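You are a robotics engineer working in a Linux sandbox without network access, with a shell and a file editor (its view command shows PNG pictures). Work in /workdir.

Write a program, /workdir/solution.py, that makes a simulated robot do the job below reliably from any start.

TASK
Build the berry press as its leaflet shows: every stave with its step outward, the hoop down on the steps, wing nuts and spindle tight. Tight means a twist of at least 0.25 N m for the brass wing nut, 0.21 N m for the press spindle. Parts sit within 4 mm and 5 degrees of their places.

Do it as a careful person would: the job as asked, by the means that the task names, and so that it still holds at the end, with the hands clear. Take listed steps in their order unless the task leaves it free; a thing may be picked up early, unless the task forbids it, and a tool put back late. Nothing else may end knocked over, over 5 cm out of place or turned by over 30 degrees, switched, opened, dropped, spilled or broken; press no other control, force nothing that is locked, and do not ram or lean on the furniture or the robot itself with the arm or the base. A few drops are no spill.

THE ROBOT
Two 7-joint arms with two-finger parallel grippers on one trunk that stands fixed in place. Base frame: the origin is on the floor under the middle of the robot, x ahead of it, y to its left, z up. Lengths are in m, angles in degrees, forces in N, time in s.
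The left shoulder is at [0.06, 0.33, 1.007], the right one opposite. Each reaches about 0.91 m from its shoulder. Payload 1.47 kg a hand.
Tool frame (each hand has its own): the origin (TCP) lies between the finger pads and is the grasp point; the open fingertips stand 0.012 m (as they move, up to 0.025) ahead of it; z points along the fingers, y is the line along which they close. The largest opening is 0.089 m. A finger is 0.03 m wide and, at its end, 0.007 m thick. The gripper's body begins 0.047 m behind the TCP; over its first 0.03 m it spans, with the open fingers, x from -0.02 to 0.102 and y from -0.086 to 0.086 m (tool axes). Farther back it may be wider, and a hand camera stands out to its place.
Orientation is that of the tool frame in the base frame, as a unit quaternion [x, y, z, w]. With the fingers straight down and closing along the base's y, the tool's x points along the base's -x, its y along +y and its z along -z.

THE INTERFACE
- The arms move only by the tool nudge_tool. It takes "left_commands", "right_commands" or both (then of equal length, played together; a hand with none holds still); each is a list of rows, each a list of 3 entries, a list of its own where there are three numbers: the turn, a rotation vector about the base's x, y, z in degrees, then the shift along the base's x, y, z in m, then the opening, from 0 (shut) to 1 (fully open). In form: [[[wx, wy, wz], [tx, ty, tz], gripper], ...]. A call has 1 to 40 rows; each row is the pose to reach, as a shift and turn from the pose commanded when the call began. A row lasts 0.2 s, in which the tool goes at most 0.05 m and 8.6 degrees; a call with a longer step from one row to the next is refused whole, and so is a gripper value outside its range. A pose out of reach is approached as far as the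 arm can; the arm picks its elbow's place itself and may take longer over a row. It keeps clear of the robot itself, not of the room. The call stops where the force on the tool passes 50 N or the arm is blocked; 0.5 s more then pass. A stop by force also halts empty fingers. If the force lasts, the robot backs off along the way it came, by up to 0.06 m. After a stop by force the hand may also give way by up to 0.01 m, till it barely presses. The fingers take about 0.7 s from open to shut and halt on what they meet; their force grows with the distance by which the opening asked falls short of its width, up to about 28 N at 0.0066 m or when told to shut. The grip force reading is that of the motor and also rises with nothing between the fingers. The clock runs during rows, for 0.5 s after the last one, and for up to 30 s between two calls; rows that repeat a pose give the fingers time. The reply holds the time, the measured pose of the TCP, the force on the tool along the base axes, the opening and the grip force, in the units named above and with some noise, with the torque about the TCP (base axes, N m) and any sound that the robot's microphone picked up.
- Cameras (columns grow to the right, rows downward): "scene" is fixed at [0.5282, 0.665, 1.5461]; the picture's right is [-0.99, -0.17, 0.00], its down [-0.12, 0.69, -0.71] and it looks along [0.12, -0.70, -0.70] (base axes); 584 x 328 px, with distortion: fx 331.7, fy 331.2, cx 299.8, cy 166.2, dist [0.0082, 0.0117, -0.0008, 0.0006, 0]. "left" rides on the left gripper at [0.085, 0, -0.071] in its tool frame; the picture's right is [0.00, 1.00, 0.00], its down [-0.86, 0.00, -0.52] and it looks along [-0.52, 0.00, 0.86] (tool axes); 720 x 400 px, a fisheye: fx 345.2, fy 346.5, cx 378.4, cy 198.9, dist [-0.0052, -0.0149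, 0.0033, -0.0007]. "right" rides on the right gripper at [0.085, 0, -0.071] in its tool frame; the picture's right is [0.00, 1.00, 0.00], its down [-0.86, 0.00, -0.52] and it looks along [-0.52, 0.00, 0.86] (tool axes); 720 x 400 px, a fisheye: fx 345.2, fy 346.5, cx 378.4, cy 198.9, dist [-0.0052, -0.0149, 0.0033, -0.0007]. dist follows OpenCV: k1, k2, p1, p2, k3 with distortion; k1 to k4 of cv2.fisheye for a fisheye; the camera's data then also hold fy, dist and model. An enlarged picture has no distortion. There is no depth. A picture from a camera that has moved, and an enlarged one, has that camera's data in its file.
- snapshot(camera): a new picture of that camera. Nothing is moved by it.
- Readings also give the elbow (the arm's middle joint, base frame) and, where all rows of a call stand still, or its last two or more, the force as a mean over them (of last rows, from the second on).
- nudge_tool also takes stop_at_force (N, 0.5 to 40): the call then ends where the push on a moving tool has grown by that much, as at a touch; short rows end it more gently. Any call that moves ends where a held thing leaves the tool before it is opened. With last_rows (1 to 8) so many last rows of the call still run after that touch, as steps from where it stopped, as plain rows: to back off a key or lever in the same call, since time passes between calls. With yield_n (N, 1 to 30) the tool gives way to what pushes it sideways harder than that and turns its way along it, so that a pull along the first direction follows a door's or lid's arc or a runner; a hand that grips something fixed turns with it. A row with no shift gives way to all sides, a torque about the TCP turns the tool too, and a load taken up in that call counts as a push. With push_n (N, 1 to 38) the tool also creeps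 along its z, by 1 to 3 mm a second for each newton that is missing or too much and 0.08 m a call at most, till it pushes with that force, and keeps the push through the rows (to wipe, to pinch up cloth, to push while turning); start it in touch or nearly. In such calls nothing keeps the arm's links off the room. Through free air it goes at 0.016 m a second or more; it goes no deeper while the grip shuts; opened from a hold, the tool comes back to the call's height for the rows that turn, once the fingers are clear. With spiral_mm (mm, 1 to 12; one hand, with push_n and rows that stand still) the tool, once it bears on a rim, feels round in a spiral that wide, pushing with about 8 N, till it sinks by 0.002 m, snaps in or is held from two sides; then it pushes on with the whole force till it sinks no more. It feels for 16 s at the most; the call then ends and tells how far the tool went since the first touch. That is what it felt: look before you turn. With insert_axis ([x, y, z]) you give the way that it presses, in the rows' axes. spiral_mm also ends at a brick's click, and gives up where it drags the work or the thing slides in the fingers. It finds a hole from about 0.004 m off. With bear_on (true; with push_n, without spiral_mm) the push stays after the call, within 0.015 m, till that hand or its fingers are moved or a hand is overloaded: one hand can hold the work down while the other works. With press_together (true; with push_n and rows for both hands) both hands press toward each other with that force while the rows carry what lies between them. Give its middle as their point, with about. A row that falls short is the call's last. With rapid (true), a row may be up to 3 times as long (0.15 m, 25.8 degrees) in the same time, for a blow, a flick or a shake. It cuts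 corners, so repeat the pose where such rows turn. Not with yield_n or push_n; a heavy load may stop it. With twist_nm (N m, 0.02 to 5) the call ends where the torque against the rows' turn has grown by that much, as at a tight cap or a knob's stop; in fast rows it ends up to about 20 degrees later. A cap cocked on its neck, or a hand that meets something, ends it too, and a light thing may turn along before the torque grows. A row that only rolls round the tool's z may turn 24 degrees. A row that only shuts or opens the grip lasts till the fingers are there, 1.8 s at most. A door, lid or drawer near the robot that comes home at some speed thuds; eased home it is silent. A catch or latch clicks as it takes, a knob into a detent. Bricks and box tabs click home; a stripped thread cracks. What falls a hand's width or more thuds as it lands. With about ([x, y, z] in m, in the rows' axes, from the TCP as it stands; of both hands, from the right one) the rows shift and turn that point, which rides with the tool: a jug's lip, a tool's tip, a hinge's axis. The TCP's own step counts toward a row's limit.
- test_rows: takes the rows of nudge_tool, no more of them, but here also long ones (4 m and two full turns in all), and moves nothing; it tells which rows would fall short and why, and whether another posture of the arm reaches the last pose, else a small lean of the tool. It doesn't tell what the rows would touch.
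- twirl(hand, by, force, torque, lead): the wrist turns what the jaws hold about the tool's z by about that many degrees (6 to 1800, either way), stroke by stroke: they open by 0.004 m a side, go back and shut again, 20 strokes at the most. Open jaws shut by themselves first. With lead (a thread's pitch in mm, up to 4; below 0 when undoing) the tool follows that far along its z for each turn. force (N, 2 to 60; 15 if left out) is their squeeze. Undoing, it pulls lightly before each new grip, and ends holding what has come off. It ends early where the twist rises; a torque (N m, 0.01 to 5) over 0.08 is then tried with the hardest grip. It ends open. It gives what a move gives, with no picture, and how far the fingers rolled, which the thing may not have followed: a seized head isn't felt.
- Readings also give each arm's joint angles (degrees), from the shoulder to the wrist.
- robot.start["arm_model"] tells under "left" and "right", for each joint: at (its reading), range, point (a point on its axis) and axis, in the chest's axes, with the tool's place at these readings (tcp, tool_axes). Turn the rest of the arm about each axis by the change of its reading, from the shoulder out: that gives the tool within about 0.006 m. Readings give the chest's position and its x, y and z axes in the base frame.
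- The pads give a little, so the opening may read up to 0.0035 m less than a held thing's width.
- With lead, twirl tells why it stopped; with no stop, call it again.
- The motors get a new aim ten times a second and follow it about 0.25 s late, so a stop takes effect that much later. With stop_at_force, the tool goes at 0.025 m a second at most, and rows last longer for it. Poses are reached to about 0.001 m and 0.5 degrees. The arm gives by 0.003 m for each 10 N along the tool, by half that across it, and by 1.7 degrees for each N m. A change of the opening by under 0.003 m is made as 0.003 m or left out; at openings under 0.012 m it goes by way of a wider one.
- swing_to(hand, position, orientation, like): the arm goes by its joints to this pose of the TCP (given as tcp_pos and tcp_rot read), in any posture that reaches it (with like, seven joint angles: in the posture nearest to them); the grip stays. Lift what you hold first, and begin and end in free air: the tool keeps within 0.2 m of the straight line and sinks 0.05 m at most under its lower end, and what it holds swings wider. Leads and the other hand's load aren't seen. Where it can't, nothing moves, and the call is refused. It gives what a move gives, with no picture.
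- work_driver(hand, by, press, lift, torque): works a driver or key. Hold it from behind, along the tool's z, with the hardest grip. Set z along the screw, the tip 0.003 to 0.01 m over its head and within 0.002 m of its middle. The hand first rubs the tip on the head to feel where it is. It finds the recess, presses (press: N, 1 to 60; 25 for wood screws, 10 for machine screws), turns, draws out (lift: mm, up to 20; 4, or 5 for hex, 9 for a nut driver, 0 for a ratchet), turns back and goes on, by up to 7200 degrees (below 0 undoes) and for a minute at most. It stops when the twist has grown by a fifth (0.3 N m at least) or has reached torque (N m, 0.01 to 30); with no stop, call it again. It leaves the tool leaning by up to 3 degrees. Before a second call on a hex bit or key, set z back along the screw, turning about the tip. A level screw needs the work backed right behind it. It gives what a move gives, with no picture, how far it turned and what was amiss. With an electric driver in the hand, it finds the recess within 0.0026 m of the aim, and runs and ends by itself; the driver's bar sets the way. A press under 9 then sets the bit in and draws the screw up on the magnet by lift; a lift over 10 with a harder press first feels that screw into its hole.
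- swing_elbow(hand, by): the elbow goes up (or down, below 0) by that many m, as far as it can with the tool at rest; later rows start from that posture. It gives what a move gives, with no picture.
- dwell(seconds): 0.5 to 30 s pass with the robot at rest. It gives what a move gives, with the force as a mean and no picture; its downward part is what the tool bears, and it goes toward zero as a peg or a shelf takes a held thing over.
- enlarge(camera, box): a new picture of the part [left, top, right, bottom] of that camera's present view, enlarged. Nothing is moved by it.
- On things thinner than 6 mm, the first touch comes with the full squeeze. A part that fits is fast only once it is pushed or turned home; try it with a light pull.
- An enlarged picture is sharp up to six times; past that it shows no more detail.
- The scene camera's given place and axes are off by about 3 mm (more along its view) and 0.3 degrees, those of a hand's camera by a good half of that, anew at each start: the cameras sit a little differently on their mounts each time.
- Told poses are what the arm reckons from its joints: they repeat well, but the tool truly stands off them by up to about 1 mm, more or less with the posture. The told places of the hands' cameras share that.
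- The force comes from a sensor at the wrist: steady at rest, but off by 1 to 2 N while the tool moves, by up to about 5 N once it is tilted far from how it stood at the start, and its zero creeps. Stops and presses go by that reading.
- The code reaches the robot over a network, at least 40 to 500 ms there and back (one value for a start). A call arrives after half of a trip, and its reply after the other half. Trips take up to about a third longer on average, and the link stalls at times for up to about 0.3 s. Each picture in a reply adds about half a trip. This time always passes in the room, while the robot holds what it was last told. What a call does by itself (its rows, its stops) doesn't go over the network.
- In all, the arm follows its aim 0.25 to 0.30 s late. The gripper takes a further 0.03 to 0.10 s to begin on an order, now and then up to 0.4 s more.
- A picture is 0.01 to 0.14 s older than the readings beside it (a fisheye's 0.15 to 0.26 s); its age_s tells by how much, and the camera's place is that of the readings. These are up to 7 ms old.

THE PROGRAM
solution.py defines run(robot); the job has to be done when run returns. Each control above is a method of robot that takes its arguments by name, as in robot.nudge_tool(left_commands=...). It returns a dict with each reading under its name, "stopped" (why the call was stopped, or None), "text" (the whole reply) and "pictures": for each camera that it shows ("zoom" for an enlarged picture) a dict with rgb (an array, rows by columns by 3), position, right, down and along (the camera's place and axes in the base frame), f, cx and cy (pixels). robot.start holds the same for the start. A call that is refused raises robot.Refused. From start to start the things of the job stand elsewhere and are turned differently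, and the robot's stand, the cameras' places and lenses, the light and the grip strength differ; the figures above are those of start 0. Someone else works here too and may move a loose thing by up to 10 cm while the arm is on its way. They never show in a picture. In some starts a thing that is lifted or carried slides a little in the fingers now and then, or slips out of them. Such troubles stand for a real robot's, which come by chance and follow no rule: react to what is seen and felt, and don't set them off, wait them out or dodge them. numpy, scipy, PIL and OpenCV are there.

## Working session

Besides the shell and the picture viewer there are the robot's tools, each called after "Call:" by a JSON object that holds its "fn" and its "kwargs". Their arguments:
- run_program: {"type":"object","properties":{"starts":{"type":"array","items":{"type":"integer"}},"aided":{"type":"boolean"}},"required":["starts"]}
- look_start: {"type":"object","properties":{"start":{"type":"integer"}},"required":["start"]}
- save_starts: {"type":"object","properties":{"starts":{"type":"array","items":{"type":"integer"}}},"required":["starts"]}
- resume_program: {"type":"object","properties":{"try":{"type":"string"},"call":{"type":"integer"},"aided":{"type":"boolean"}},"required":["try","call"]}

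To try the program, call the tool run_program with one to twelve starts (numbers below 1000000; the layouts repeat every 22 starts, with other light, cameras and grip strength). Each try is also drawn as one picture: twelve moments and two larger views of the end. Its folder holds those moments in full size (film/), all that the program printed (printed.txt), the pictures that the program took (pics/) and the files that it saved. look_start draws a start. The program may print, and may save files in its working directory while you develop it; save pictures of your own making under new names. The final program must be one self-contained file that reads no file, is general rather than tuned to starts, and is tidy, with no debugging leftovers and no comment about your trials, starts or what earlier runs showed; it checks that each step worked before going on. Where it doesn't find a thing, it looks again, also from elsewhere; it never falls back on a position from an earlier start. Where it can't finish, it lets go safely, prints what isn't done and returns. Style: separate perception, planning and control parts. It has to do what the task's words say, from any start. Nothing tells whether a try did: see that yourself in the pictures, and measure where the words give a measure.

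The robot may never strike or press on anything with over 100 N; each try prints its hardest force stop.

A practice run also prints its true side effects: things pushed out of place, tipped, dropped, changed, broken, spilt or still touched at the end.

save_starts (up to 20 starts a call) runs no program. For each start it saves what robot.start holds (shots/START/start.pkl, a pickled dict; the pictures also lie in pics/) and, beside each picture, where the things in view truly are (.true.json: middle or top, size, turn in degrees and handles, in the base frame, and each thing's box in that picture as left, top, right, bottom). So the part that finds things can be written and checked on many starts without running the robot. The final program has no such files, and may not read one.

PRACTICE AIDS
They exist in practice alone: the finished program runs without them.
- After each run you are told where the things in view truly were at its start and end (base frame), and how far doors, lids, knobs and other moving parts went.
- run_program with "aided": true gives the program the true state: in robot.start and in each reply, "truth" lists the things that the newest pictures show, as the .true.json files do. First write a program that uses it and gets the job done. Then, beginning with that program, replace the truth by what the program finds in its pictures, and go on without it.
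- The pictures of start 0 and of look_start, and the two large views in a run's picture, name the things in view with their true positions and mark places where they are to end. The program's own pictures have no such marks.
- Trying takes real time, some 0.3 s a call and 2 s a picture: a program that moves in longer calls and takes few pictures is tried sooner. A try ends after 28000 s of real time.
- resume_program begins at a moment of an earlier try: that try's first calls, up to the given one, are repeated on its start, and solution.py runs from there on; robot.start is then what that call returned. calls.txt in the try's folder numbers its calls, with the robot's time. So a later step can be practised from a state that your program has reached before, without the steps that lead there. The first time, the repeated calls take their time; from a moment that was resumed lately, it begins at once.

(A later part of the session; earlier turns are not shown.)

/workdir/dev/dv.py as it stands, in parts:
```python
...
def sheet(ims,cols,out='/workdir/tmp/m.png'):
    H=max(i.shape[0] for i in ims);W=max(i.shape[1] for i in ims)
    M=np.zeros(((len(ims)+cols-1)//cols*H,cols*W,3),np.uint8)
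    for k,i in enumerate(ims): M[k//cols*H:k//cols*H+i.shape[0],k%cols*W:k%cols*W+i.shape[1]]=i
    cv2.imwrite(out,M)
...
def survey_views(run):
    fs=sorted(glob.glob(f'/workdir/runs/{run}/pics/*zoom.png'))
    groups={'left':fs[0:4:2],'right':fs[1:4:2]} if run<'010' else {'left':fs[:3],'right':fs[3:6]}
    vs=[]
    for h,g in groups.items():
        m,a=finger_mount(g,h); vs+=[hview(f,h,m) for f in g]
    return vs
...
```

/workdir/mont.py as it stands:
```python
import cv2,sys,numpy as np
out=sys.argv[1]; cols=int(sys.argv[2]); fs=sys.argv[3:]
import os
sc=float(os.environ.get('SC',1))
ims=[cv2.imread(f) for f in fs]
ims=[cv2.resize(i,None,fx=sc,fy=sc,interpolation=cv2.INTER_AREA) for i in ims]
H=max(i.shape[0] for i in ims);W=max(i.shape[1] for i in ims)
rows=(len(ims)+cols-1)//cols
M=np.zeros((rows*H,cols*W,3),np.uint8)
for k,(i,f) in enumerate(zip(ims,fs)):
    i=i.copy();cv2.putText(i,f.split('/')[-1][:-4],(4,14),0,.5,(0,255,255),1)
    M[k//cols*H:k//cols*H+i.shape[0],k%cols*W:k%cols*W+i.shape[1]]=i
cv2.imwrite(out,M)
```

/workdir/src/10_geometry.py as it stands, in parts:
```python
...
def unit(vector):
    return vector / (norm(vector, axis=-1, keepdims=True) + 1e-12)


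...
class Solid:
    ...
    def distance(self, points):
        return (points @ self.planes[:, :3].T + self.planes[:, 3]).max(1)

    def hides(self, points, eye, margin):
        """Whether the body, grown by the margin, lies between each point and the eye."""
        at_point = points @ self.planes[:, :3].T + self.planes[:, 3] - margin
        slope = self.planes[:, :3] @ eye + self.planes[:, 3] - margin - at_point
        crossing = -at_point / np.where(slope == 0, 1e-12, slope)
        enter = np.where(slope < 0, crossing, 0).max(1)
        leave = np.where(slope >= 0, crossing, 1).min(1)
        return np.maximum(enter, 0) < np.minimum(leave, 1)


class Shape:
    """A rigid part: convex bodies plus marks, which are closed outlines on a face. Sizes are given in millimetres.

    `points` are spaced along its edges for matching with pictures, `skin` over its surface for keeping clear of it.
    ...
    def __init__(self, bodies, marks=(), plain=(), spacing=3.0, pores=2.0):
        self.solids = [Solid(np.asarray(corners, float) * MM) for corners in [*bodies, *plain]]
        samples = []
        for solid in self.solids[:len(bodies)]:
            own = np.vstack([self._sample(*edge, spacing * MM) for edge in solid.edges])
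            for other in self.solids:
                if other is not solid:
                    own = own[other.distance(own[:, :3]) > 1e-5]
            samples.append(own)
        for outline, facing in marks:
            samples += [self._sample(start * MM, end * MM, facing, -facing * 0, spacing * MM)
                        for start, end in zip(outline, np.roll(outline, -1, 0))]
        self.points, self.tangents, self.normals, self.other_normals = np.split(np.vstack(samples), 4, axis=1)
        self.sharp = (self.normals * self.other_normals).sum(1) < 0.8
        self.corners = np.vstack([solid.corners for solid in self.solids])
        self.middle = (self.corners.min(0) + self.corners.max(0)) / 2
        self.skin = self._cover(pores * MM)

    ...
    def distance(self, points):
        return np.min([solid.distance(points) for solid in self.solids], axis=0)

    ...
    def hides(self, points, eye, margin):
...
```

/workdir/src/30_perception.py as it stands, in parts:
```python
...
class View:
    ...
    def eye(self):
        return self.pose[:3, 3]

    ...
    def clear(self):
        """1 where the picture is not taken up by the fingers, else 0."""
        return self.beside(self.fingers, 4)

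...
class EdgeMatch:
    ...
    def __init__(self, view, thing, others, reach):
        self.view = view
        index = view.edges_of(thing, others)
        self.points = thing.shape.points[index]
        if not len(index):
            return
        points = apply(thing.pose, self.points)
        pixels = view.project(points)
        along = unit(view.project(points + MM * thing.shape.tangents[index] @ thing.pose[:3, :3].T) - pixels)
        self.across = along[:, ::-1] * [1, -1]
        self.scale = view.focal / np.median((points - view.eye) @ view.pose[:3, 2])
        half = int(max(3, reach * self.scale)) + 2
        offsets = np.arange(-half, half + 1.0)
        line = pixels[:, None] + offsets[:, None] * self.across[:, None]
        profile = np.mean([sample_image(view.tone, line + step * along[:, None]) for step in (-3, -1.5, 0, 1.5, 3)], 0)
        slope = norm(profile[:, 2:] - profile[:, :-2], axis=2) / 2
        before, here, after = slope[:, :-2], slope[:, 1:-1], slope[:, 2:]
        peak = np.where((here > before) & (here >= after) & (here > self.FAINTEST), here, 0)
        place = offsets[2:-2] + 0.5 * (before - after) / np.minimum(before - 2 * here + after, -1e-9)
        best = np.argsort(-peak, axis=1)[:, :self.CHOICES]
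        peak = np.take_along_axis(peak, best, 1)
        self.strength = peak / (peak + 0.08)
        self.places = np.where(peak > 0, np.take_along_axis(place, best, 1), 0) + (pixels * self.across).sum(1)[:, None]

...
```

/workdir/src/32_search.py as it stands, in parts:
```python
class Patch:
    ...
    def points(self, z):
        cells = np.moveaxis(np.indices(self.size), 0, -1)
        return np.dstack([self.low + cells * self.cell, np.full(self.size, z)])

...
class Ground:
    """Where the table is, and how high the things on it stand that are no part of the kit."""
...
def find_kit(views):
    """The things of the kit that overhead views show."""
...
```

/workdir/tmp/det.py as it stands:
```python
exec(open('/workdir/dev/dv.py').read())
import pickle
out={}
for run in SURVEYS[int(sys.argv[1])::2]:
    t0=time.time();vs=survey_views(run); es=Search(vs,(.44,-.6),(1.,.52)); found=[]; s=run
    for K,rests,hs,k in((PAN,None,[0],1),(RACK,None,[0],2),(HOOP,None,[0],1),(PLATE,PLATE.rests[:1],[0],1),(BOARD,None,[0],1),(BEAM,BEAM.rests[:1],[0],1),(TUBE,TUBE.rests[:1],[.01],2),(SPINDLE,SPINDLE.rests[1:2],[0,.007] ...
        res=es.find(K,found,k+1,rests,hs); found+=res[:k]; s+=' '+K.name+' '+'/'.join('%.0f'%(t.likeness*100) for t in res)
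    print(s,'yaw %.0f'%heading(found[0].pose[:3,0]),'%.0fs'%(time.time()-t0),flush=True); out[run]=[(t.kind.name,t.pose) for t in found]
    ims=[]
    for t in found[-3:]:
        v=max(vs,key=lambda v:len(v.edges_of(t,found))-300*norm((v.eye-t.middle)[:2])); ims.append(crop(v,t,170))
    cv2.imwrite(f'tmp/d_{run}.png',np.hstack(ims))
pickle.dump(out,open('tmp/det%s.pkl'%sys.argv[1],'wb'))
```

```bash
cd /workdir; cat src/40_arm.py src/50_control.py; cat build.sh; cat dev/dv.py dev/det.py dev/t_survey.py
```

```text
# ======================================================================================================================
# Planning
# ======================================================================================================================

def turns(axis, angles):
    """Rotation matrices about one axis."""
    return Rotation.from_rotvec(np.outer(angles, axis), degrees=True).as_matrix()


def tool_pose(position, yaw=0.0, tilt=0.0):
    """Fingers down and the camera toward the given bearing; a tilt swings the fingers that way, too."""
    return shift(position) @ turn(Z * yaw) @ turn(-Y * tilt) @ turn(X * 180)


class Posture:
    def __init__(self, joints, strain, elbow, wrist):
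        self.joints, self.strain, self.elbow, self.wrist = joints, strain, elbow, wrist


class Arm:
    """Inverse kinematics of one arm."""

    UPPER = np.array([0.0525, 0, 0.293])
    FORE = np.array([-0.0775, 0, 0.3425])
    HAND = np.array([-0.076, 0, 0.2468])
    ROLLS = np.arange(-168.0, 169, 4)
    UNROLL = turns(Z, -ROLLS - 180)
    STRAIGHT = 22.9
    LEAST_BEND = 17

    def __init__(self, side, chest):
        self.sign = 1 if side == "left" else -1
        self.shoulder = np.asarray(chest) + [0.06, 0.33 * self.sign, 0]

    def posture(self, pose, roll=None):
        """The easiest elbow-up posture for a tool pose, if need be with the last joint near `roll`; None if out of reach."""
        hands = pose[:3, :3] @ self.UNROLL
        reach = pose[:3, 3] - hands @ self.HAND - self.shoulder
        length, toward = norm(reach, axis=1), unit(reach)
        upper, fore = norm(self.UPPER), norm(self.FORE)
        bend = np.degrees(np.arccos(np.clip((length ** 2 - upper ** 2 - fore ** 2) / (2 * upper * fore), -1, 1)))
        if bend.max() < self.LEAST_BEND:
            return None
        unbend = turns(Y, -bend - self.STRAIGHT)
        sine, _, cosine = unit(unbend @ self.UPPER + self.FORE).T
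        hinge = hands[:, :, 1]
        along = (hinge * toward).sum(1)
        across = unit(hinge - along[:, None] * toward)
        share = -cosine * along / (np.abs(sine) * np.sqrt(1 - along ** 2) + 1e-9)
        possible = (np.abs(share) < 1) & (bend > self.LEAST_BEND) & (bend < 145)
        if roll is not None:
            possible &= np.abs(-self.sign * self.ROLLS - roll) < 70
        best = None
        for branch in (-1, 1):
            swivel = share[:, None] * across + branch * np.sqrt(np.abs(1 - share ** 2))[:, None] * np.cross(toward, across)
            forearm = cosine[:, None] * toward + np.abs(sine)[:, None] * swivel
            under = (toward - cosine[:, None] * forearm) / sine[:, None]
            elbow_axis = np.cross(forearm, under)
            twist = np.degrees(np.arctan2(-(hinge * under).sum(1), (hinge * elbow_axis).sum(1)))
            nod = np.degrees(np.arctan2(-(hands[:, :, 0] * forearm).sum(1), (hands[:, :, 2] * forearm).sum(1)))
            lean = np.degrees(np.arccos(np.clip((elbow_axis * unit(np.cross(Z, toward))).sum(1), -1, 1)))
            strain = ((lean / 50) ** 2 + (twist / 90) ** 2 + (self.ROLLS / 150) ** 4 + (20 / (bend + 1e-6)) ** 3
                      + (twist / 45) ** 2 * np.exp(-(nod / 20) ** 2))
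            strain[~possible | (lean > 75) | (np.abs(twist) > 140) | (nod < -85) | (nod > 160)] = np.inf
            k = strain.argmin()
            if strain[k] < (best.strain if best else np.inf):
                upper_arm = np.column_stack([under[k], elbow_axis[k], forearm[k]]) @ unbend[k]
                joints = np.array([*self._shoulder_angles(upper_arm), bend[k] + self.STRAIGHT, twist[k], nod[k], self.ROLLS[k]])
                joints[::2] *= -self.sign
                best = Posture(joints, strain[k], self.shoulder + upper_arm @ self.UPPER, self.shoulder + reach[k])
        return best

    @staticmethod
    def _shoulder_angles(upper_arm):
        first, third = heading(upper_arm[:, 2]), heading(upper_arm[2] * [-1, 1, 0])
        second = angle_between(upper_arm[:, 2], Z)
        if abs(first) + abs(third) > 180:
            return wrapped(first + 180), -second, wrapped(third + 180)
        return first, second, third


# ======================================================================================================================
# Control
# ======================================================================================================================

FULL_OPENING = 88.8 * MM
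CAMERA = frame([0.085, 0, -0.071], [-0.856, 0, -0.517], [-0.517, 0, 0.856])


def interpolate(start, end, step, angle):
    """Poses from just after `start` up to `end`, no farther apart than the given step and angle."""
    rotation, offset = rotation_between(start, end), end[:3, 3] - start[:3, 3]
    count = int(max(norm(offset) / step, norm(rotation) / angle)) + 1
    return [displaced(start, rotation * k / count, offset * k / count) for k in range(1, count + 1)]


class Hand:
    """One arm with its gripper and camera."""

    def __init__(self, robot, side, readings):
        self.robot, self.side, self.readings = robot, side, readings
        self.arm = Arm(side, readings["chest position"])
        self.lens = robot.start["pictures"][side]
        self.mount = np.eye(4)
        self.width = FULL_OPENING

    def reading(self, name):
        return np.array(self.readings[f"{self.side}_{name}"])

    @property
    def pose(self):
        return shift(self.reading("tcp_pos")) @ turn(Rotation.from_quat(self.reading("tcp_rot")).as_rotvec(degrees=True))

    def call(self, control, **arguments):
        reply = getattr(self.robot, control)(**arguments)
        self.readings.update(reply)
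        return reply

    def rows(self, poses):
        start = self.pose
        grip = float(np.clip(self.width / FULL_OPENING, 0, 1))
        return [[rotation_between(start, pose).tolist(), (pose - start)[:3, 3].tolist(), grip] for pose in poses]

    def move(self, *targets, step=0.045, **options):
        poses = [self.pose]
        for target in targets:
            poses += interpolate(poses[-1], target, step, 8)
        return self.call("nudge_tool", **{f"{self.side}_commands": self.rows(poses[1:] + poses[-1:] * 2)}, **options)["stopped"]

    def swing(self, pose):
        return self.call("swing_to", hand=self.side, position=pose[:3, 3].tolist(),
                         orientation=Rotation.from_matrix(pose[:3, :3]).as_quat().tolist(),
                         like=self.arm.posture(pose).joints.tolist())["stopped"]

    def look(self, points=None):
        """An enlarged picture of the given points, or of as much as the camera shows."""
        height, width = self.lens["rgb"].shape[:2]
        middle, half = np.array([self.lens["cx"], self.lens["cy"]]), height // 2
        if points is not None:
            local = apply(inverse(self.pose @ CAMERA), points)
            pixels = middle + unit(local[:, :2]) * self.lens["f"] * np.arccos(unit(local)[:, 2:])
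            middle, half = (pixels.min(0) + pixels.max(0)) / 2, int(np.clip(np.ptp(pixels, axis=0).max() / 2 + 12, 75, half))
        column, row = np.clip(middle, half, [width - half, height - half]).astype(int).tolist()
        reply = self.call("enlarge", camera=self.side, box=[column - half, row - half, column + half, row + half])
        return View(reply["pictures"]["zoom"], self.mount)


#!/bin/bash
# usage: build.sh [extra files appended]
cd /workdir; cat src/[1-9]*.py "$@" > solution.py; python -c "import ast;ast.parse(open('/workdir/solution.py').read())"; wc -l solution.py
import json,glob,cv2,numpy as np,inspect,sys,time
for f in sorted(glob.glob('/workdir/src/[1-4]*.py')): exec(compile(open(f).read(),f,'exec'))
def pic(f):
    f=f.replace('.png',''); j=json.load(open(f+'.json')); j={k:(np.array(v) if isinstance(v,list) else v) for k,v in j.items()}
    j['rgb']=cv2.imread(f+'.png')[:,:,::-1].copy(); return j
def mnt(c): return shift(c[:3])@turn(np.degrees(c[3:6]))
def draw(view,things,s=1,others=None,crop=False):
    im=cv2.resize(view.rgb[:,:,::-1].copy(),None,fx=s,fy=s,interpolation=cv2.INTER_CUBIC)
    for t in things:
        i=view.edges_of(t,things if others is None else others)
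        for u in view.project(apply(t.pose,t.shape.points[i])):
            cv2.circle(im,tuple(np.round(((u+.5)*s-.5)*16).astype(int)),14,(0,255,0),-1,cv2.LINE_AA,4)
    return im
def sheet(ims,cols,out='/workdir/tmp/m.png'):
    H=max(i.shape[0] for i in ims);W=max(i.shape[1] for i in ims)
    M=np.zeros(((len(ims)+cols-1)//cols*H,cols*W,3),np.uint8)
    for k,i in enumerate(ims): M[k//cols*H:k//cols*H+i.shape[0],k%cols*W:k%cols*W+i.shape[1]]=i
    cv2.imwrite(out,M)
def show(p): return np.round(p[:3,3]*1000,1).tolist(),round(heading(p[:3,0]),2),np.round(p[:3,2],4).tolist()
def fit_dims(make,names,items,widths=(1.0,.6,.35,.25),mount=None,posefree=(1,1,1,1,1,1),extra=False,fixed={}):
    """items: list of (pose, views, others). Fits shape dims (+poses, +camera mount)."""
    from scipy.spatial import cKDTree
    cover=Shape._cover; Shape._cover=lambda s,x:None
    par={n:inspect.signature(make).parameters[n].default for n in names}; par.update(fixed)
    poses=[i[0] for i in items]; ex=np.zeros(3)
    for w in widths:
      for it in range(2):
        sh=make(**par); alt=[make(**{**par,n:par[n]+.05}) for n in names]
        J=[];r=[];W=[]
        for k,(p0,views,others) in enumerate(items):
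            th=Thing(None,poses[k],sh)
            for m in match_edges(th,views,others,2.5*w*MM):
                miss,tr=m.misses(th.pose,w*MM); P,G=m.gradient(th.pose)
                cols=[]
                for a in alt:
                    d,i=cKDTree(a.points).query(m.points); dp=a.points[i]-m.points
                    dp-=(dp*a.tangents[i]).sum(1)[:,None]*a.tangents[i]; dp[norm(dp,axis=1)>.15*MM]=0
                    cols.append(((dp@th.pose[:3,:3].T)*G).sum(1)/(.05*MM))
                Jp=np.zeros((len(P),6*len(items))); Jp[:,6*k:6*k+6]=np.hstack([G,np.cross(P-th.pose[:3,3],G)*10])*posefree
                Rc=m.view.pose[:3,:3]
                Jc=-np.hstack([G@Rc,np.cross(P-m.view.eye,G)@Rc*3])*(mount is not None)
                Je=np.c_[m.across/m.scale*1000,((m.view.project(P)-m.view.centre)*m.across).sum(1)/m.scale*3]*extra
                J.append(np.hstack([np.array(cols).T.reshape(len(P),-1),Jp,Jc,Je]));r.append(miss);W.append(tr)
        J=np.vstack(J);r=np.concatenate(r);W=np.concatenate(W)
        d=np.linalg.solve(J.T*W@J+np.eye(J.shape[1])*.02,J.T*W@r)
        for n,x in zip(names,d): par[n]+=x/MM
        d=d[len(names):]
        for k in range(len(items)): poses[k]=displaced(poses[k],np.degrees(d[6*k+3:6*k+6]*10),d[6*k:6*k+3])
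        if mount is not None:
            mount=mount@shift(d[-9:-6])@turn(np.degrees(d[-6:-3]*3)); ex+=d[-3:]*[1000,1000,3]
            for v in {id(v):v for i in items for v in i[1]}.values(): v.pose=v.told@mount; v.centre=v.centre+d[-3:-1]*1000; v.focal*=1+3*d[-1]
    print(make.__name__,{k:round(float(v),2) for k,v in par.items()},'trust %.2f rms %.3f'%(W.mean(),np.sqrt((W*r*r).sum()/W.sum())/MM),ex if extra else '')
    for p in poses[:3]: print('  ',show(p))
    Shape._cover=cover
    return sh,poses,mount
def fk(a,q):
    q=np.array(q,float); q[::2]*=-a.sign
    R3=(turn(Z*q[0])@turn(Y*q[1])@turn(Z*q[2]))[:3,:3];R4=R3@turn(Y*q[3])[:3,:3];R6=R4@(turn(Z*q[4])@turn(Y*q[5]))[:3,:3]
    T=shift(a.shoulder+R3@a.UPPER+R4@a.FORE+R6@a.HAND);T[:3,:3]=R6@turn(Z*(q[6]+180))[:3,:3];return T
CAMERA = frame([0.085, 0, -0.071], [-0.856, 0, -0.517], [-0.517, 0, 0.856])
def told_cam(h):
    t=CAMERA.copy(); t[:3,3]=[.0844,.0004,-.071] if h=='left' else [.0841,-.0013,-.0711]; return t
def finger_mount(files,h):
    vs=[View(pic(f),np.eye(4)) for f in files]; told=told_cam(h)
    for v in vs: v.pose=told
    t=Thing(None,np.eye(4),fingertips_shape()); a=fit_pose(t,vs,reach=6*MM,slack=(5,5,5,.05,.05,.05),finest=.15*MM)
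    return inverse(told)@inverse(t.pose)@told,a
def hview(f,h,m,w=89):
    v=View(pic(f),m); v.fingers=[Thing(None,v.told@inverse(told_cam(h)),gripper_shape(w))]; return v
def survey_views(run):
    fs=sorted(glob.glob(f'/workdir/runs/{run}/pics/*zoom.png'))
    groups={'left':fs[0:4:2],'right':fs[1:4:2]} if run<'010' else {'left':fs[:3],'right':fs[3:6]}
    vs=[]
    for h,g in groups.items():
        m,a=finger_mount(g,h); vs+=[hview(f,h,m) for f in g]
    return vs
SURVEYS=[r.split('/')[-1] for r in sorted(glob.glob('/workdir/runs/009*')+glob.glob('/workdir/runs/01[012]*')) if len(glob.glob(r+'/pics/*zoom.png'))>=4]
def crop(v,t,n=450,others=[]):
    u=v.project(apply(t.pose,t.shape.corners)); c=(u.min(0)+u.max(0))/2; r=np.ptp(u,axis=0).max()/2*1.25; s=n/(2*r)
    w=View.__new__(View); w.__dict__.update(v.__dict__); w.rgb=cv2.warpAffine(v.rgb,np.array([[s,0,n/2-s*c[0]],[0,s,n/2-s*c[1]]]),(n,n),flags=cv2.INTER_CUBIC); w.focal=v.focal*s; w.centre=(v.centre-c)*s+n/2
    return draw(w,[t],others=others)
KINDS={k.name:k for k in (PAN,STAVE,RACK,HOOP,PLATE,TUBE,BOARD,BEAM,NUT,SPINDLE)}
def world(run):
    import pickle
    th,inl,h=pickle.load(open(f'/workdir/tmp/w_{run}.pkl','rb')); g=Ground.__new__(Ground); g.inland,g.heights=inl,h
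    return [Thing(KINDS[n],p) for n,p in th],g
exec(open('/workdir/dev/dv.py').read())
import pickle
for run in [r for r in SURVEYS if len(sys.argv)<3 or sys.argv[2] in r][int(sys.argv[1])::2]:
    t0=time.time();vs=survey_views(run); th=find_kit(vs); g=Ground(vs,th)
    tr=json.load(open('shots/%d/pics/000_scene.true.json'%(int(run.split('start')[1])%22)))['things']; errs=[]
    for x in tr:
        if x['name']=='oak stave':
            t=min([t for t in th if t.kind is STAVE],key=lambda t:norm(t.middle-x['centre'])); errs.append((norm(t.middle-x['centre'])*1000,abs(wrapped(heading(t.pose[:3,0])-x['yaw']))))
    edge=g.PATCH.low[0]+.004*np.argmax(g.inland[:,190]>0)
    print(run,' '.join(k.name+' %.0f'%(100*min([t.likeness for t in th if t.kind is k] or [0])) for k in KINDS.values()),missing_from(th),'stave err',np.max(errs,0).round(1),'edge %.3f'%edge,'%.0fs'%(time.time()-t0),flush=True)
    pickle.dump(([(t.kind.name,t.pose) for t in th],g.inland,g.heights),open(f'tmp/w_{run}.pkl','wb'))
    im=np.dstack([np.clip((g.heights-TABLE)*4000,0,255),(g.inland>0)*90,np.clip((g.heights-TABLE-.03)*1000,0,255)]).astype(np.uint8)
    for t in th: im[g.PATCH.cells(apply(t.pose,t.shape.skin))]=(0,200,255)
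    cv2.imwrite(f'tmp/d_{run}.png',im[::-1,::-1])
import time,pickle
def aimed(P,dist,yaw,tilt,off=12):
    T=tool_pose([0,0,0],yaw,tilt); C=T@CAMERA
    d=C[:3,:3]@[0,-np.sin(np.radians(off)),np.cos(np.radians(off))]
    return shift(np.array(P)-dist*d-C[:3,3])@T
def run(robot):
    rd=dict(robot.start); L,R=Hand(robot,'left',rd),Hand(robot,'right',rd)
    def log(h,what,t0,s): print(what,h.side,np.round(h.pose[:3,3],4),h.reading('joint angles'),h.reading('ft_force'),h.reading('opening'),'t',rd['t'],'real %.1f'%(time.time()-t0),s)
    def sw(h,T):
        t0=time.time()
        try: s=h.swing(T); print('  like',h.arm.posture(T).joints.round(0))
        except Exception as e: s='EXC '+str(e)
        log(h,'swing',t0,s)
    def mv(h,*T,**k):
        t0=time.time(); s=h.move(*T,**k); log(h,'move',t0,s)
    def lk(h,P=None):
        v=h.look(P); D=v.told@inverse(CAMERA); print('  look',np.round((D-h.pose)[:3,3]*1000,1),rotation_between(h.pose,D).round(2))
    cam=lambda y:shift([.69,y,1.16]-(tool_pose([0,0,0],0,31)@CAMERA)[:3,3])@tool_pose([0,0,0],0,31)
    sw(L,cam(.36)); sw(R,cam(-.42))
    for h,ys in((L,(.36,.21,.06)),(R,(-.42,-.27,-.12))):
        for y in ys: mv(h,cam(y)); lk(h)
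        mv(h,tool_pose([.5,.42*h.arm.sign,1.03],0,10))
    if 'truth' in robot.start:
        tr=robot.start['truth']; print(tr)
        pickle.dump(tr,open('truth.pkl','wb'))
        T={t['name']:t for t in (tr['things'] if isinstance(tr,dict) else tr)}
        pan=np.array(T['berry press pan']['centre']); yaw=T['berry press pan']['yaw']; c=np.array([*pan[:2],TABLE])-.01*bearing(yaw)
        P=c+box((-.13,.13),(-.13,.13),(0,.17))
        h=L if c[1]>0 else R; s=h.arm.sign
        H=tool_pose(c+[-.012,0,.042],0,25)
        h.width=.06; sw(h,shift([-.08,0,.23])@H); mv(h,shift([-.02,0,.06])@H); mv(h,H,stop_at_force=8); mv(h,shift([-.02,0,0])@H,step=.005); mv(h,displaced(H,Z*0,[-.075,0,0]),step=.01)
        mv(h,shift([.015,0,0])@h.pose); mv(h,shift([-.05,0,.23])@h.pose); h.width=FULL_OPENING; mv(h,cam(.05*s)); lk(h)
        T={t['name']:t for t in rd['truth']}; pan=np.array(T['berry press pan']['centre']); yaw=T['berry press pan']['yaw']; c=np.array([*pan[:2],TABLE])-.01*bearing(yaw); print(c,yaw)
        P=c+box((-.13,.13),(-.13,.13),(0,.17))
        sw(h,tool_pose([.5,.42*s,1.03],0,10))
        for h in (L,R):
            s=h.arm.sign
            for y,t,d in((0,45,.33),(-50*s,60,.36),(-80*s,45,.36),(40*s,50,.36),(-25*s,70,.36),(-25*s,20,.33)):
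                A=aimed(c+Z*.05,d,y,t)
                if h.arm.posture(A) is None or A[2,3]<.88: print('skip',y,t,A[:3,3]); continue
                sw(h,lifted(A,.04) if h.arm.posture(lifted(A,.04)) else A); mv(h,A); lk(h,P)
            mv(h,shift([-.05,0,.03])@h.pose); sw(h,tool_pose([.5,.42*s,1.03],0,10))
    print(' '*3000)
```

```bash
cd /workdir; kill -- -$(cat /tmp/bash_jobs.1000/a26c54a776e4/pid); sleep 1; cat /tmp/bash_jobs.1000/a26c54a776e4/stdout; free -m; ls -la tmp/w_* tmp/d_*; cat > tmp/prof.py <<'E'
exec(open('/workdir/dev/dv.py').read())
import cProfile,pstats,resource
vs=survey_views('009_start23')
p=cProfile.Profile(); p.enable(); th=find_kit(vs); g=Ground(vs,th); p.disable()
pstats.Stats(p).sort_stats('cumtime').print_stats(28)
print(resource.getrusage(0).ru_maxrss/1e3)
E
OMP_NUM_THREADS=1 timeout 300 python tmp/prof.py | cut -c1-150 | tail -40
```

```text
               total        used        free      shared  buff/cache   available
Mem:            3984         360        3675          13         146        3624
Swap:              0           0           0
-rw-r--r-- 1 agent agent   4141 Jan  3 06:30 tmp/d_009_start22.png
-rw-r--r-- 1 agent agent   3434 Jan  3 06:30 tmp/d_009_start23.png
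-rw-r--r-- 1 agent agent   4166 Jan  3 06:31 tmp/d_009_start24.png
-rw-r--r-- 1 agent agent   3171 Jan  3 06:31 tmp/d_009_start25.png
-rw-r--r-- 1 agent agent   3830 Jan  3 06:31 tmp/d_009_start26.png
-rw-r--r-- 1 agent agent   3282 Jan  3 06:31 tmp/d_009_start27.png
-rw-r--r-- 1 agent agent   3803 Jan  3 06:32 tmp/d_009_start28.png
-rw-r--r-- 1 agent agent   3736 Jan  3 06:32 tmp/d_009_start30.png
-rw-r--r-- 1 agent agent   4421 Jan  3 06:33 tmp/d_009_start32.png
-rw-r--r-- 1 agent agent   4877 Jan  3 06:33 tmp/d_010_start29.png
-rw-r--r-- 1 agent agent   4661 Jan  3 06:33 tmp/d_010_start33.png
-rw-r--r-- 1 agent agent   4722 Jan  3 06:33 tmp/d_011_start31.png
-rw-r--r-- 1 agent agent 127101 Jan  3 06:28 tmp/d_011_start34.png
-rw-r--r-- 1 agent agent 122180 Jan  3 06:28 tmp/d_011_start38.png
-rw-r--r-- 1 agent agent 844243 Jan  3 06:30 tmp/w_009_start22.pkl
-rw-r--r-- 1 agent agent 844243 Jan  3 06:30 tmp/w_009_start23.pkl
-rw-r--r-- 1 agent agent 844243 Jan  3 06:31 tmp/w_009_start24.pkl
-rw-r--r-- 1 agent agent 844243 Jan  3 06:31 tmp/w_009_start25.pkl
-rw-r--r-- 1 agent agent 844243 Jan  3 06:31 tmp/w_009_start26.pkl
-rw-r--r-- 1 agent agent 844243 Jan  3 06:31 tmp/w_009_start27.pkl
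-rw-r--r-- 1 agent agent 844243 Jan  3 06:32 tmp/w_009_start28.pkl
-rw-r--r-- 1 agent agent 844243 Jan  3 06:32 tmp/w_009_start30.pkl
-rw-r--r-- 1 agent agent 844243 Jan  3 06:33 tmp/w_009_start32.pkl
-rw-r--r-- 1 agent agent 844243 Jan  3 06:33 tmp/w_010_start29.pkl
-rw-r--r-- 1 agent agent 844243 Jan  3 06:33 tmp/w_010_start33.pkl
-rw-r--r-- 1 agent agent 844243 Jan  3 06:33 tmp/w_011_start31.pkl
         28218777 function calls (28218771 primitive calls) in 40.471 seconds

   Ordered by: cumulative time
   List reduced from 271 to 28 due to restriction <28>

   ncalls  tottime  percall  cumtime  percall filename:lineno(function)
        1    0.000    0.000   40.399   40.399 /workdir/src/32_search.py:194(find_kit)
        9    0.002    0.000   28.095    3.122 /workdir/src/32_search.py:97(find)
    39749    2.287    0.000   24.187    0.001 /workdir/src/10_geometry.py:211(hides)
     3080    0.146    0.000   22.969    0.007 /workdir/src/30_perception.py:73(hidden)
      613    0.014    0.000   22.944    0.037 /workdir/src/30_perception.py:140(match_edges)
     2452    0.405    0.000   22.930    0.009 /workdir/src/30_perception.py:100(__init__)
     2452    0.114    0.000   21.579    0.009 /workdir/src/30_perception.py:80(edges_of)
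      137    0.169    0.001   19.160    0.140 /workdir/src/30_perception.py:151(fit_pose)
        3    0.002    0.001   12.304    4.101 /workdir/src/32_search.py:180(staves_in)
       13    0.358    0.028   11.730    0.902 /workdir/src/32_search.py:73(guesses)
      274    0.008    0.000   10.206    0.037 /workdir/src/30_perception.py:145(agreement)
      137    0.018    0.000    9.403    0.069 /workdir/src/32_search.py:124(likeness)
     1678    5.497    0.003    5.698    0.003 /workdir/src/32_search.py:66(_slide)
       52    0.444    0.009    5.350    0.103 /workdir/src/32_search.py:36(_mean)
       17    0.178    0.010    4.246    0.250 /workdir/src/32_search.py:46(_edges)
       68    1.297    0.019    2.833    0.042 /workdir/src/32_search.py:47(directed)
   717674    2.603    0.000    2.603    0.000 {method 'reduce' of 'numpy.ufunc' objects}
     2465    0.145    0.000    2.474    0.001 /workdir/src/10_geometry.py:204(outline)
      424    0.021    0.000    2.015    0.005 /workdir/src/32_search.py:17(flattened)
      424    1.951    0.005    1.951    0.005 {warpPerspective}
    26737    1.192    0.000    1.598    0.000 /workdir/src/10_geometry.py:151(hides)
       35    0.000    0.000    1.387    0.040 /workdir/src/32_search.py:60(_colour)
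  5743136    0.863    0.000    0.863    0.000 {built-in method builtins.len}


417.772
```

```bash
cd /workdir; python - <<'E'
s=open('src/10_geometry.py').read()
old=s[s.index("    def hides(self, points, eye, margin):\n        hidden = np.zeros"):]
new='''    def hides(self, points, eye, margin):
        hidden = np.zeros(len(points), bool)
        toward = self.centres - eye
        along = toward @ unit(points - eye).T
        in_line = (toward ** 2).sum(1)[:, None] - along ** 2 < (self.radii[:, None] + 2 * abs(margin)) ** 2
        for k in np.flatnonzero(in_line.any(1)):
            near = in_line[k] & ~hidden
            if near.any() and self.solids[k].distance(eye[None])[0] > margin:
                hidden[near] = self.solids[k].hides(points[near], eye, margin)
        return hidden


'''
s=s.replace(old,new)
s=s.replace("        self.middle = (self.corners.min(0) + self.corners.max(0)) / 2\n","        self.centres = np.array([solid.centre for solid in self.solids])\n        self.radii = np.array([solid.radius for solid in self.solids])\n        self.middle = (self.corners.min(0) + self.corners.max(0)) / 2\n")
open('src/10_geometry.py','w').write(s)
E
OMP_NUM_THREADS=1 timeout 300 python tmp/prof.py | cut -c1-150 | tail -36 | head -16; cat runs/011_start34/printed.txt | cut -c1-200 | head -40
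```

```text
   Ordered by: cumulative time
   List reduced from 271 to 28 due to restriction <28>

   ncalls  tottime  percall  cumtime  percall filename:lineno(function)
        1    0.000    0.000   20.747   20.747 /workdir/src/32_search.py:194(find_kit)
        9    0.002    0.000   17.471    1.941 /workdir/src/32_search.py:97(find)
       13    0.363    0.028   11.818    0.909 /workdir/src/32_search.py:73(guesses)
      613    0.012    0.000    6.694    0.011 /workdir/src/30_perception.py:140(match_edges)
      137    0.191    0.001    6.684    0.049 /workdir/src/30_perception.py:151(fit_pose)
     2452    0.403    0.000    6.681    0.003 /workdir/src/30_perception.py:100(__init__)
     1678    5.802    0.003    6.028    0.004 /workdir/src/32_search.py:66(_slide)
     2452    0.110    0.000    5.346    0.002 /workdir/src/30_perception.py:80(edges_of)
       52    0.398    0.008    5.139    0.099 /workdir/src/32_search.py:36(_mean)
    39749    1.272    0.000    4.377    0.000 /workdir/src/10_geometry.py:213(hides)
     3080    0.146    0.000    4.135    0.001 /workdir/src/30_perception.py:73(hidden)
  like [-45.   2.  42. 113.   1.  35.  -4.]
swing left [0.6539 0.361  1.0553] [-18.3   1.3  15.  113.1   2.7  34.7  -5.1] [0.  0.  0.2] 0.0888 t 3.7 real 1.5 None
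  like [-59.   4.  50. 112.   4.  35. -12.]
swing right [ 0.6537 -0.4196  1.0557] [-57.2   3.7  48.4 111.5   4.1  35.5 -12.1] [ 0.   0.  -0.4] 0.0888 t 7.0 real 1.5 None
move left [0.6537 0.3603 1.0554] [-18.3   1.2  15.  113.2   2.6  34.7  -5.2] [ 0.2  0.1 -0.1] 0.0888 t 8.2 real 0.6 None
  look [-0.3 -0.4 -0.6] [ 0.08 -0.06 -0.05]
move left [0.6536 0.2091 1.0559] [ -7.9   3.8  21.6 110.  -14.4  36.7  22.8] [0.  0.  0.1] 0.0888 t 10.1 real 0.7 None
  look [-0.5 -0.  -0.4] [ 0.08 -0.07  0.02]
move left [0.6538 0.0603 1.0548] [  6.4  15.7  24.9  94.6 -29.4  46.8  44.5] [ 0.  -0.1  0.1] 0.0888 t 12.0 real 0.7 None
  look [-0.1 -0.2 -0.5] [ 0.1  -0.1  -0.04]
move left [0.4998 0.4201 1.03  ] [-15.3 -13.3   2.4 123.2   3.3  60.4 -14.3] [ 0.1 -0.1 -0.2] 0.0888 t 14.8 real 1.1 None
move right [ 0.6535 -0.42    1.0553] [-57.    3.5  48.2 111.8   3.7  35.1 -12.1] [-0.4 -0.2 -0.5] 0.0888 t 16.0 real 0.6 None
  look [-0.7  1.  -0.1] [ 0.01 -0.03  0.06]
move right [ 0.6539 -0.2704  1.0558] [-45.1   2.7  52.3 112.4  -9.5  35.4  13. ] [0.2 0.6 0. ] 0.0888 t 17.9 real 0.8 None
  look [-0.9  1.6 -0.4] [ 0.01 -0.09  0.01]
move right [ 0.653  -0.1197  1.0549] [-26.5  14.8  54.3 101.4 -34.7  45.3  43.2] [-0.1  0.4 -0.5] 0.0888 t 19.7 real 0.8 None
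  look [-0.5  1.3 -0.3] [ 0.07 -0.06  0.01]
move right [ 0.5002 -0.4203  1.0303] [-48.  -15.8  32.  122.8  12.5  61.5 -21.7] [-0.1 -0.1 -0.5] 0.0888 t 22.4 real 1.1 None
[{'name': 'berry press pan', 'centre': [0.754, 0.064, 0.825], 'size': [0.252, 0.217, 0.171], 'yaw': -91.0, 'tilt': 0, 'foot_top_z': [0.74, 0.911]}, {'name': 'oak stave', 'centre': [0.556, 0.331, 0.8],
  like [ 33.  19.  -8.  94. -11.  45.  32.]
swing left [0.6618 0.0739 1.0118] [ 32.4  18.9  -7.6  93.7 -11.5  45.6  32.4] [ 0.  -0.3  0.1] 0.0888 t 24.1 real 0.9 None
move left [0.7227 0.0743 0.8421] [ 28.7  40.7  -7.5  88.8 -11.   28.1  32.4] [-0.4 -0.2  0.2] 0.0601 t 26.1 real 0.8 None
move left [0.742  0.0724 0.783 ] [ 27.6  50.4  -7.3  82.6 -10.4  24.4  32.7] [ 0.9 -3.1  1.7] 0.0595 t 29.6 real 1.8 None
move left [0.731  0.0728 0.7893] [ 28.4  47.3  -7.9  87.7 -11.2  21.4  33. ] [16.6 -6.6  3.2] 0.0584 t 31.3 real 1.5 None
move left [0.6797 0.0773 0.7978] [ 34.2  38.4 -12.4 103.2 -12.9  14.4  39.6] [28.4 -2.6 16.3] 0.0595 t 33.7 real 1.9 None
move left [0.6846 0.077  0.7873] [ 32.6  40.7 -10.7  99.7 -12.   17.7  38. ] [13.1 -1.4 11.1] 0.0601 t 35.3 real 1.2 None
move left [0.676 0.08  0.802] [ 33.5  37.8 -11.4 101.5 -12.4  19.9  38.4] [-0.9 -0.6  2.6] 0.0605 t 36.3 real 0.8 stopped in row 3 (left hand): the force on the tool passed its limit at 50 N (the read
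move left [0.6533 0.0498 1.0555] [ 39.2  15.4 -11.8  94.3 -15.9  44.1  37.3] [ 0.2 -0.2  0.2] 0.0884 t 38.5 real 1.0 None
  look [-0.3 -0.3 -0.3] [ 0.01 -0.07  0.06]
[0.71130244 0.08597564 0.74      ] -86.0
  like [ -5. -13.  -7. 123.   0.  60. -12.]
swing left [0.5012 0.4191 1.03  ] [ -4.  -13.2  -7.6 123.    0.3  60.3 -11.9] [-0.3 -0.1  0. ] 0.0884 t 41.0 real 1.1 None
  like [-46. -22.  73. 134.  -8.  13.  40.]
swing left [0.5576 0.0865 1.0171] [-46.1 -21.9  72.8 133.7  -7.7  13.3  39.9] [0.2 0.  0.2] 0.0884 t 44.1 real 1.5 None
move left [0.557  0.0862 0.9758] [-56.5 -22.8  83.6 136.5  -9.5   7.2  43.8] [ 0.1  0.2 -0.1] 0.0884 t 45.3 real 0.5 None
  look [-0.2 -0.4 -0.3] [ 0.04 -0.03 -0.04]
  like [ 83. -49. -80. 143.   8.   8. -68.]
swing left [0.5716 0.252  0.9928] [ 83.1 -49.2 -80.4 143.2   5.5   8.1 -66. ] [ 0.4 -0.6  0.1] 0.0884 t 49.3 real 1.7 None
move left [0.572  0.2521 0.9538] [ 87.6 -52.3 -87.4 144.8   4.2   3.1 -70. ] [ 0.6 -0.4 -0.2] 0.0884 t 50.5 real 0.6 None
  look [-0.3  0.  -0.4] [ 0.07 -0.06  0.1 ]
```

```bash
cd /workdir; sed -i 's|self.scale = view.focal / np.median((points - view.eye) @ view.pose\[:3, 2\])|self.scale = view.focal / max(50 * MM, np.median((points - view.eye) @ view.pose[:3, 2]))|' src/30_perception.py
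export OMP_NUM_THREADS=1; (timeout 250 python dev/det.py 0 > tmp/o0.txt 2>&1 &  timeout 250 python dev/det.py 1 > tmp/o1.txt 2>&1; wait); cat tmp/o0.txt tmp/o1.txt; SC=1.4 python mont.py tmp/m.png 4 tmp/d_*.png
```

```text
009_start22 pan 88 stave 73 rack 74 hoop 80 plate 70 tube 36 board 81 beam 91 wing nut 68 spindle 55 {} stave err [1.8 0.7] edge 0.492 19s
009_start24 pan 70 stave 59 rack 51 hoop 67 plate 43 tube 75 board 68 beam 62 wing nut 84 spindle 53 {} stave err [1.5 0.3] edge 0.496 22s
009_start26 pan 88 stave 61 rack 71 hoop 87 plate 73 tube 71 board 71 beam 91 wing nut 80 spindle 54 {} stave err [1.5 0.8] edge 0.508 20s
009_start28 pan 73 stave 62 rack 65 hoop 78 plate 64 tube 80 board 67 beam 68 wing nut 77 spindle 45 {} stave err [1.5 0.5] edge 0.496 19s
009_start32 pan 86 stave 70 rack 75 hoop 72 plate 53 tube 71 board 78 beam 72 wing nut 78 spindle 64 {} stave err [56.   1.2] edge 0.492 28s
010_start33 pan 88 stave 84 rack 75 hoop 86 plate 54 tube 80 board 75 beam 94 wing nut 85 spindle 62 {} stave err [0.8 0.5] edge 0.496 26s
009_start23 pan 88 stave 74 rack 68 hoop 85 plate 68 tube 76 board 76 beam 92 wing nut 84 spindle 50 {} stave err [1.1 0.3] edge 0.492 20s
009_start25 pan 84 stave 76 rack 62 hoop 90 plate 68 tube 61 board 74 beam 86 wing nut 78 spindle 62 {} stave err [2.2 0.4] edge 0.528 21s
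009_start27 pan 75 stave 71 rack 54 hoop 95 plate 43 tube 71 board 56 beam 74 wing nut 60 spindle 56 {} stave err [3.5 0.2] edge 0.516 22s
009_start30 pan 74 stave 35 rack 67 hoop 80 plate 68 tube 66 board 48 beam 78 wing nut 84 spindle 58 {} stave err [  6.2 179.9] edge 0.500 20s
010_start29 pan 78 stave 73 rack 68 hoop 82 plate 46 tube 59 board 64 beam 43 wing nut 77 spindle 59 {} stave err [2.4 0.8] edge 0.500 27s
011_start31 pan 88 stave 83 rack 74 hoop 82 plate 67 tube 67 board 83 beam 72 wing nut 83 spindle 65 {} stave err [1.9 0.3] edge 0.516 26s
```

View /workdir/tmp/m.png

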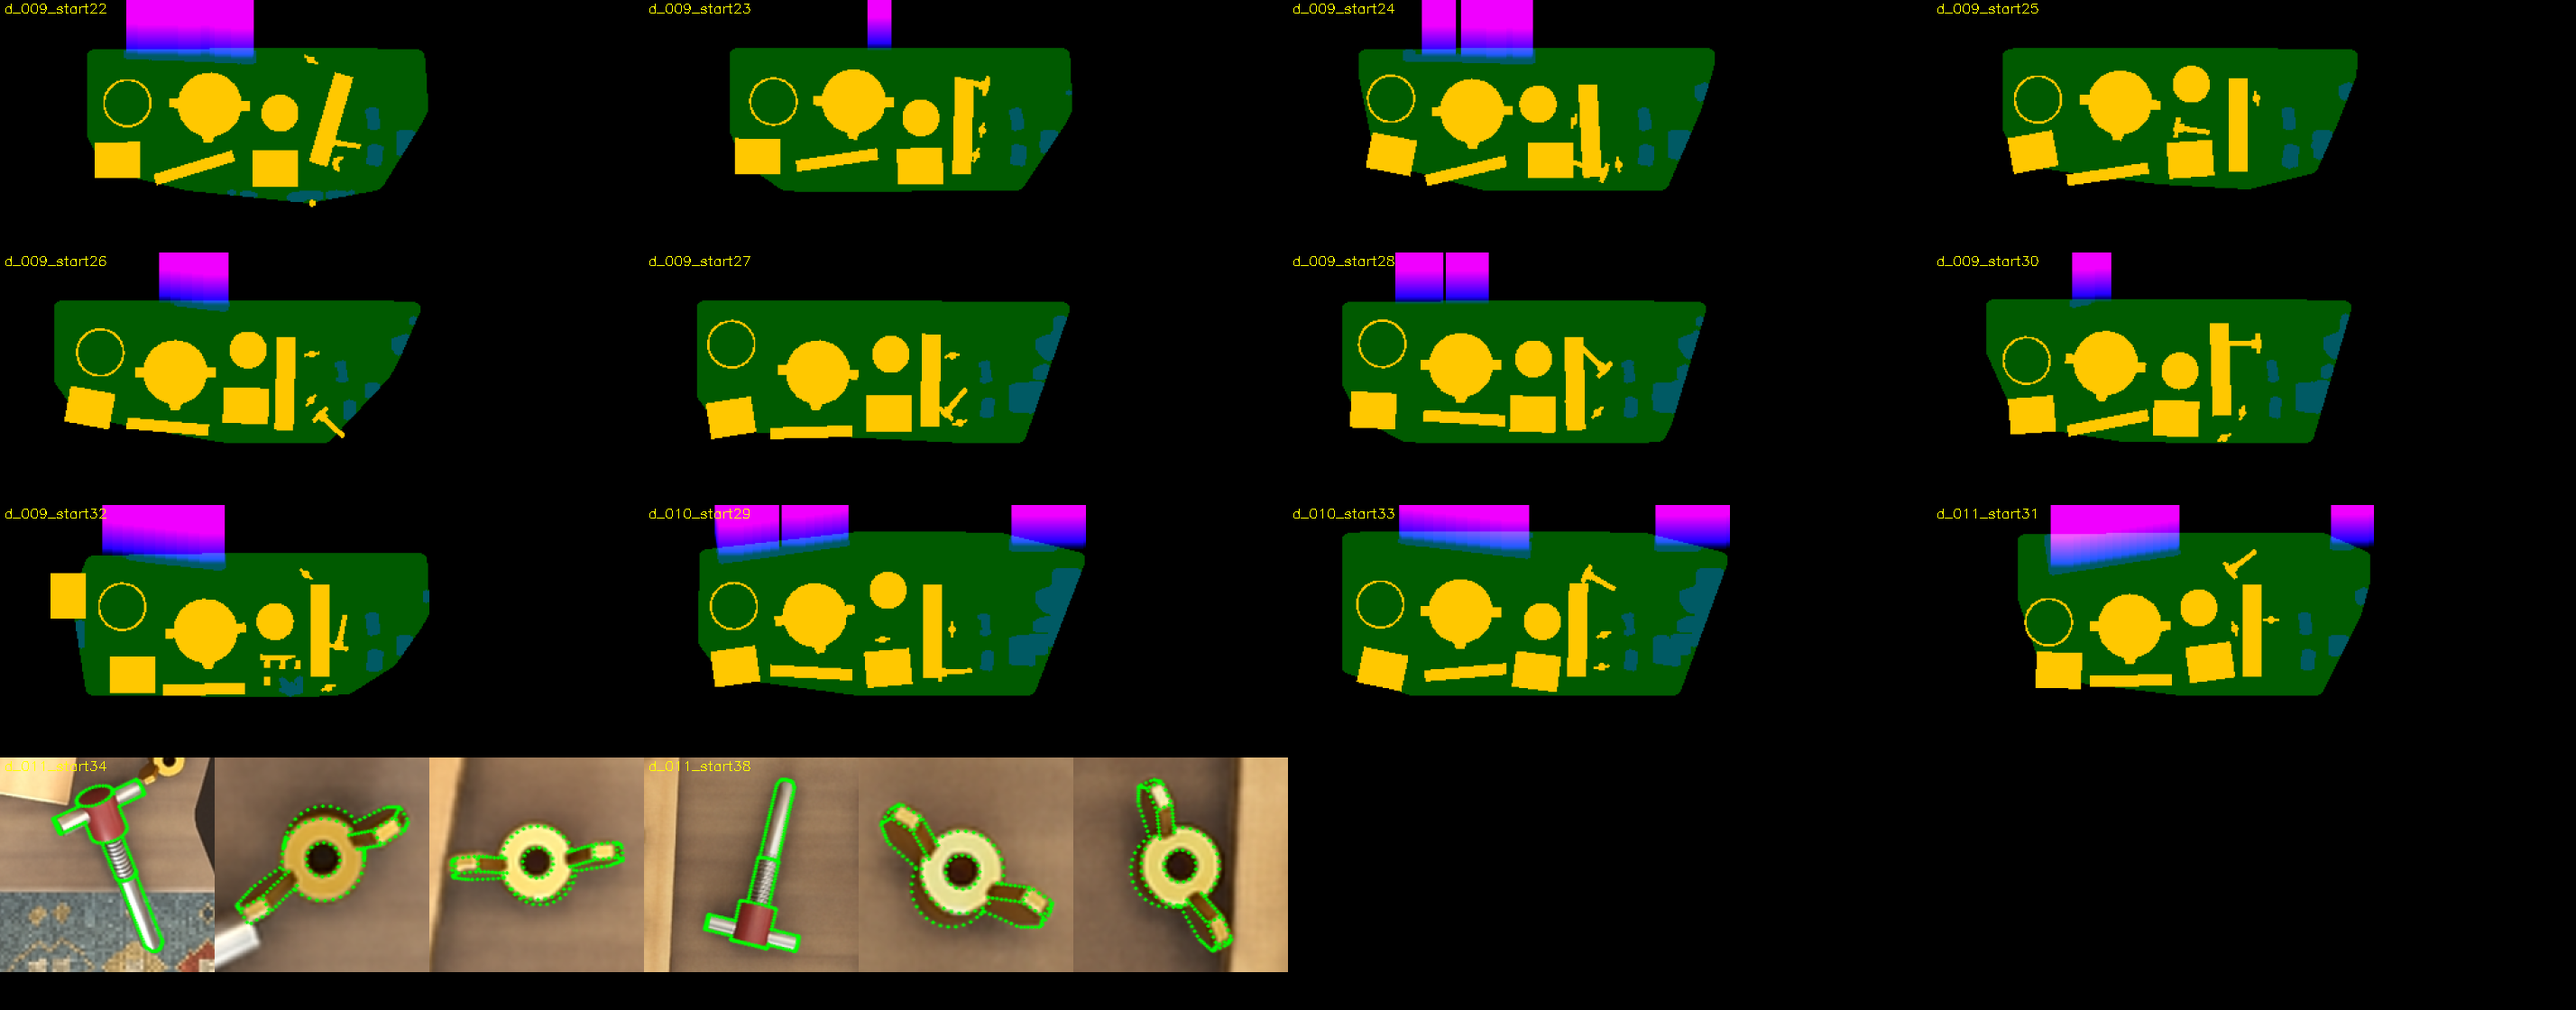

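```bash
cd /workdir; cat > tmp/a.py <<'E'
exec(open('/workdir/dev/dv.py').read())
import faulthandler; faulthandler.dump_traceback_later(60,exit=True)
vs=survey_views('011_start34')
sheet([(v.rgb[:,:,::-1]*(0.4+0.6*v.clear[...,None])).astype(np.uint8)[::2,::2] for v in vs+survey_views('009_start32')],5)
th=find_kit(vs); print('found'); g=Ground(vs,th)
E
OMP_NUM_THREADS=1 python tmp/a.py
```

```text
found
```

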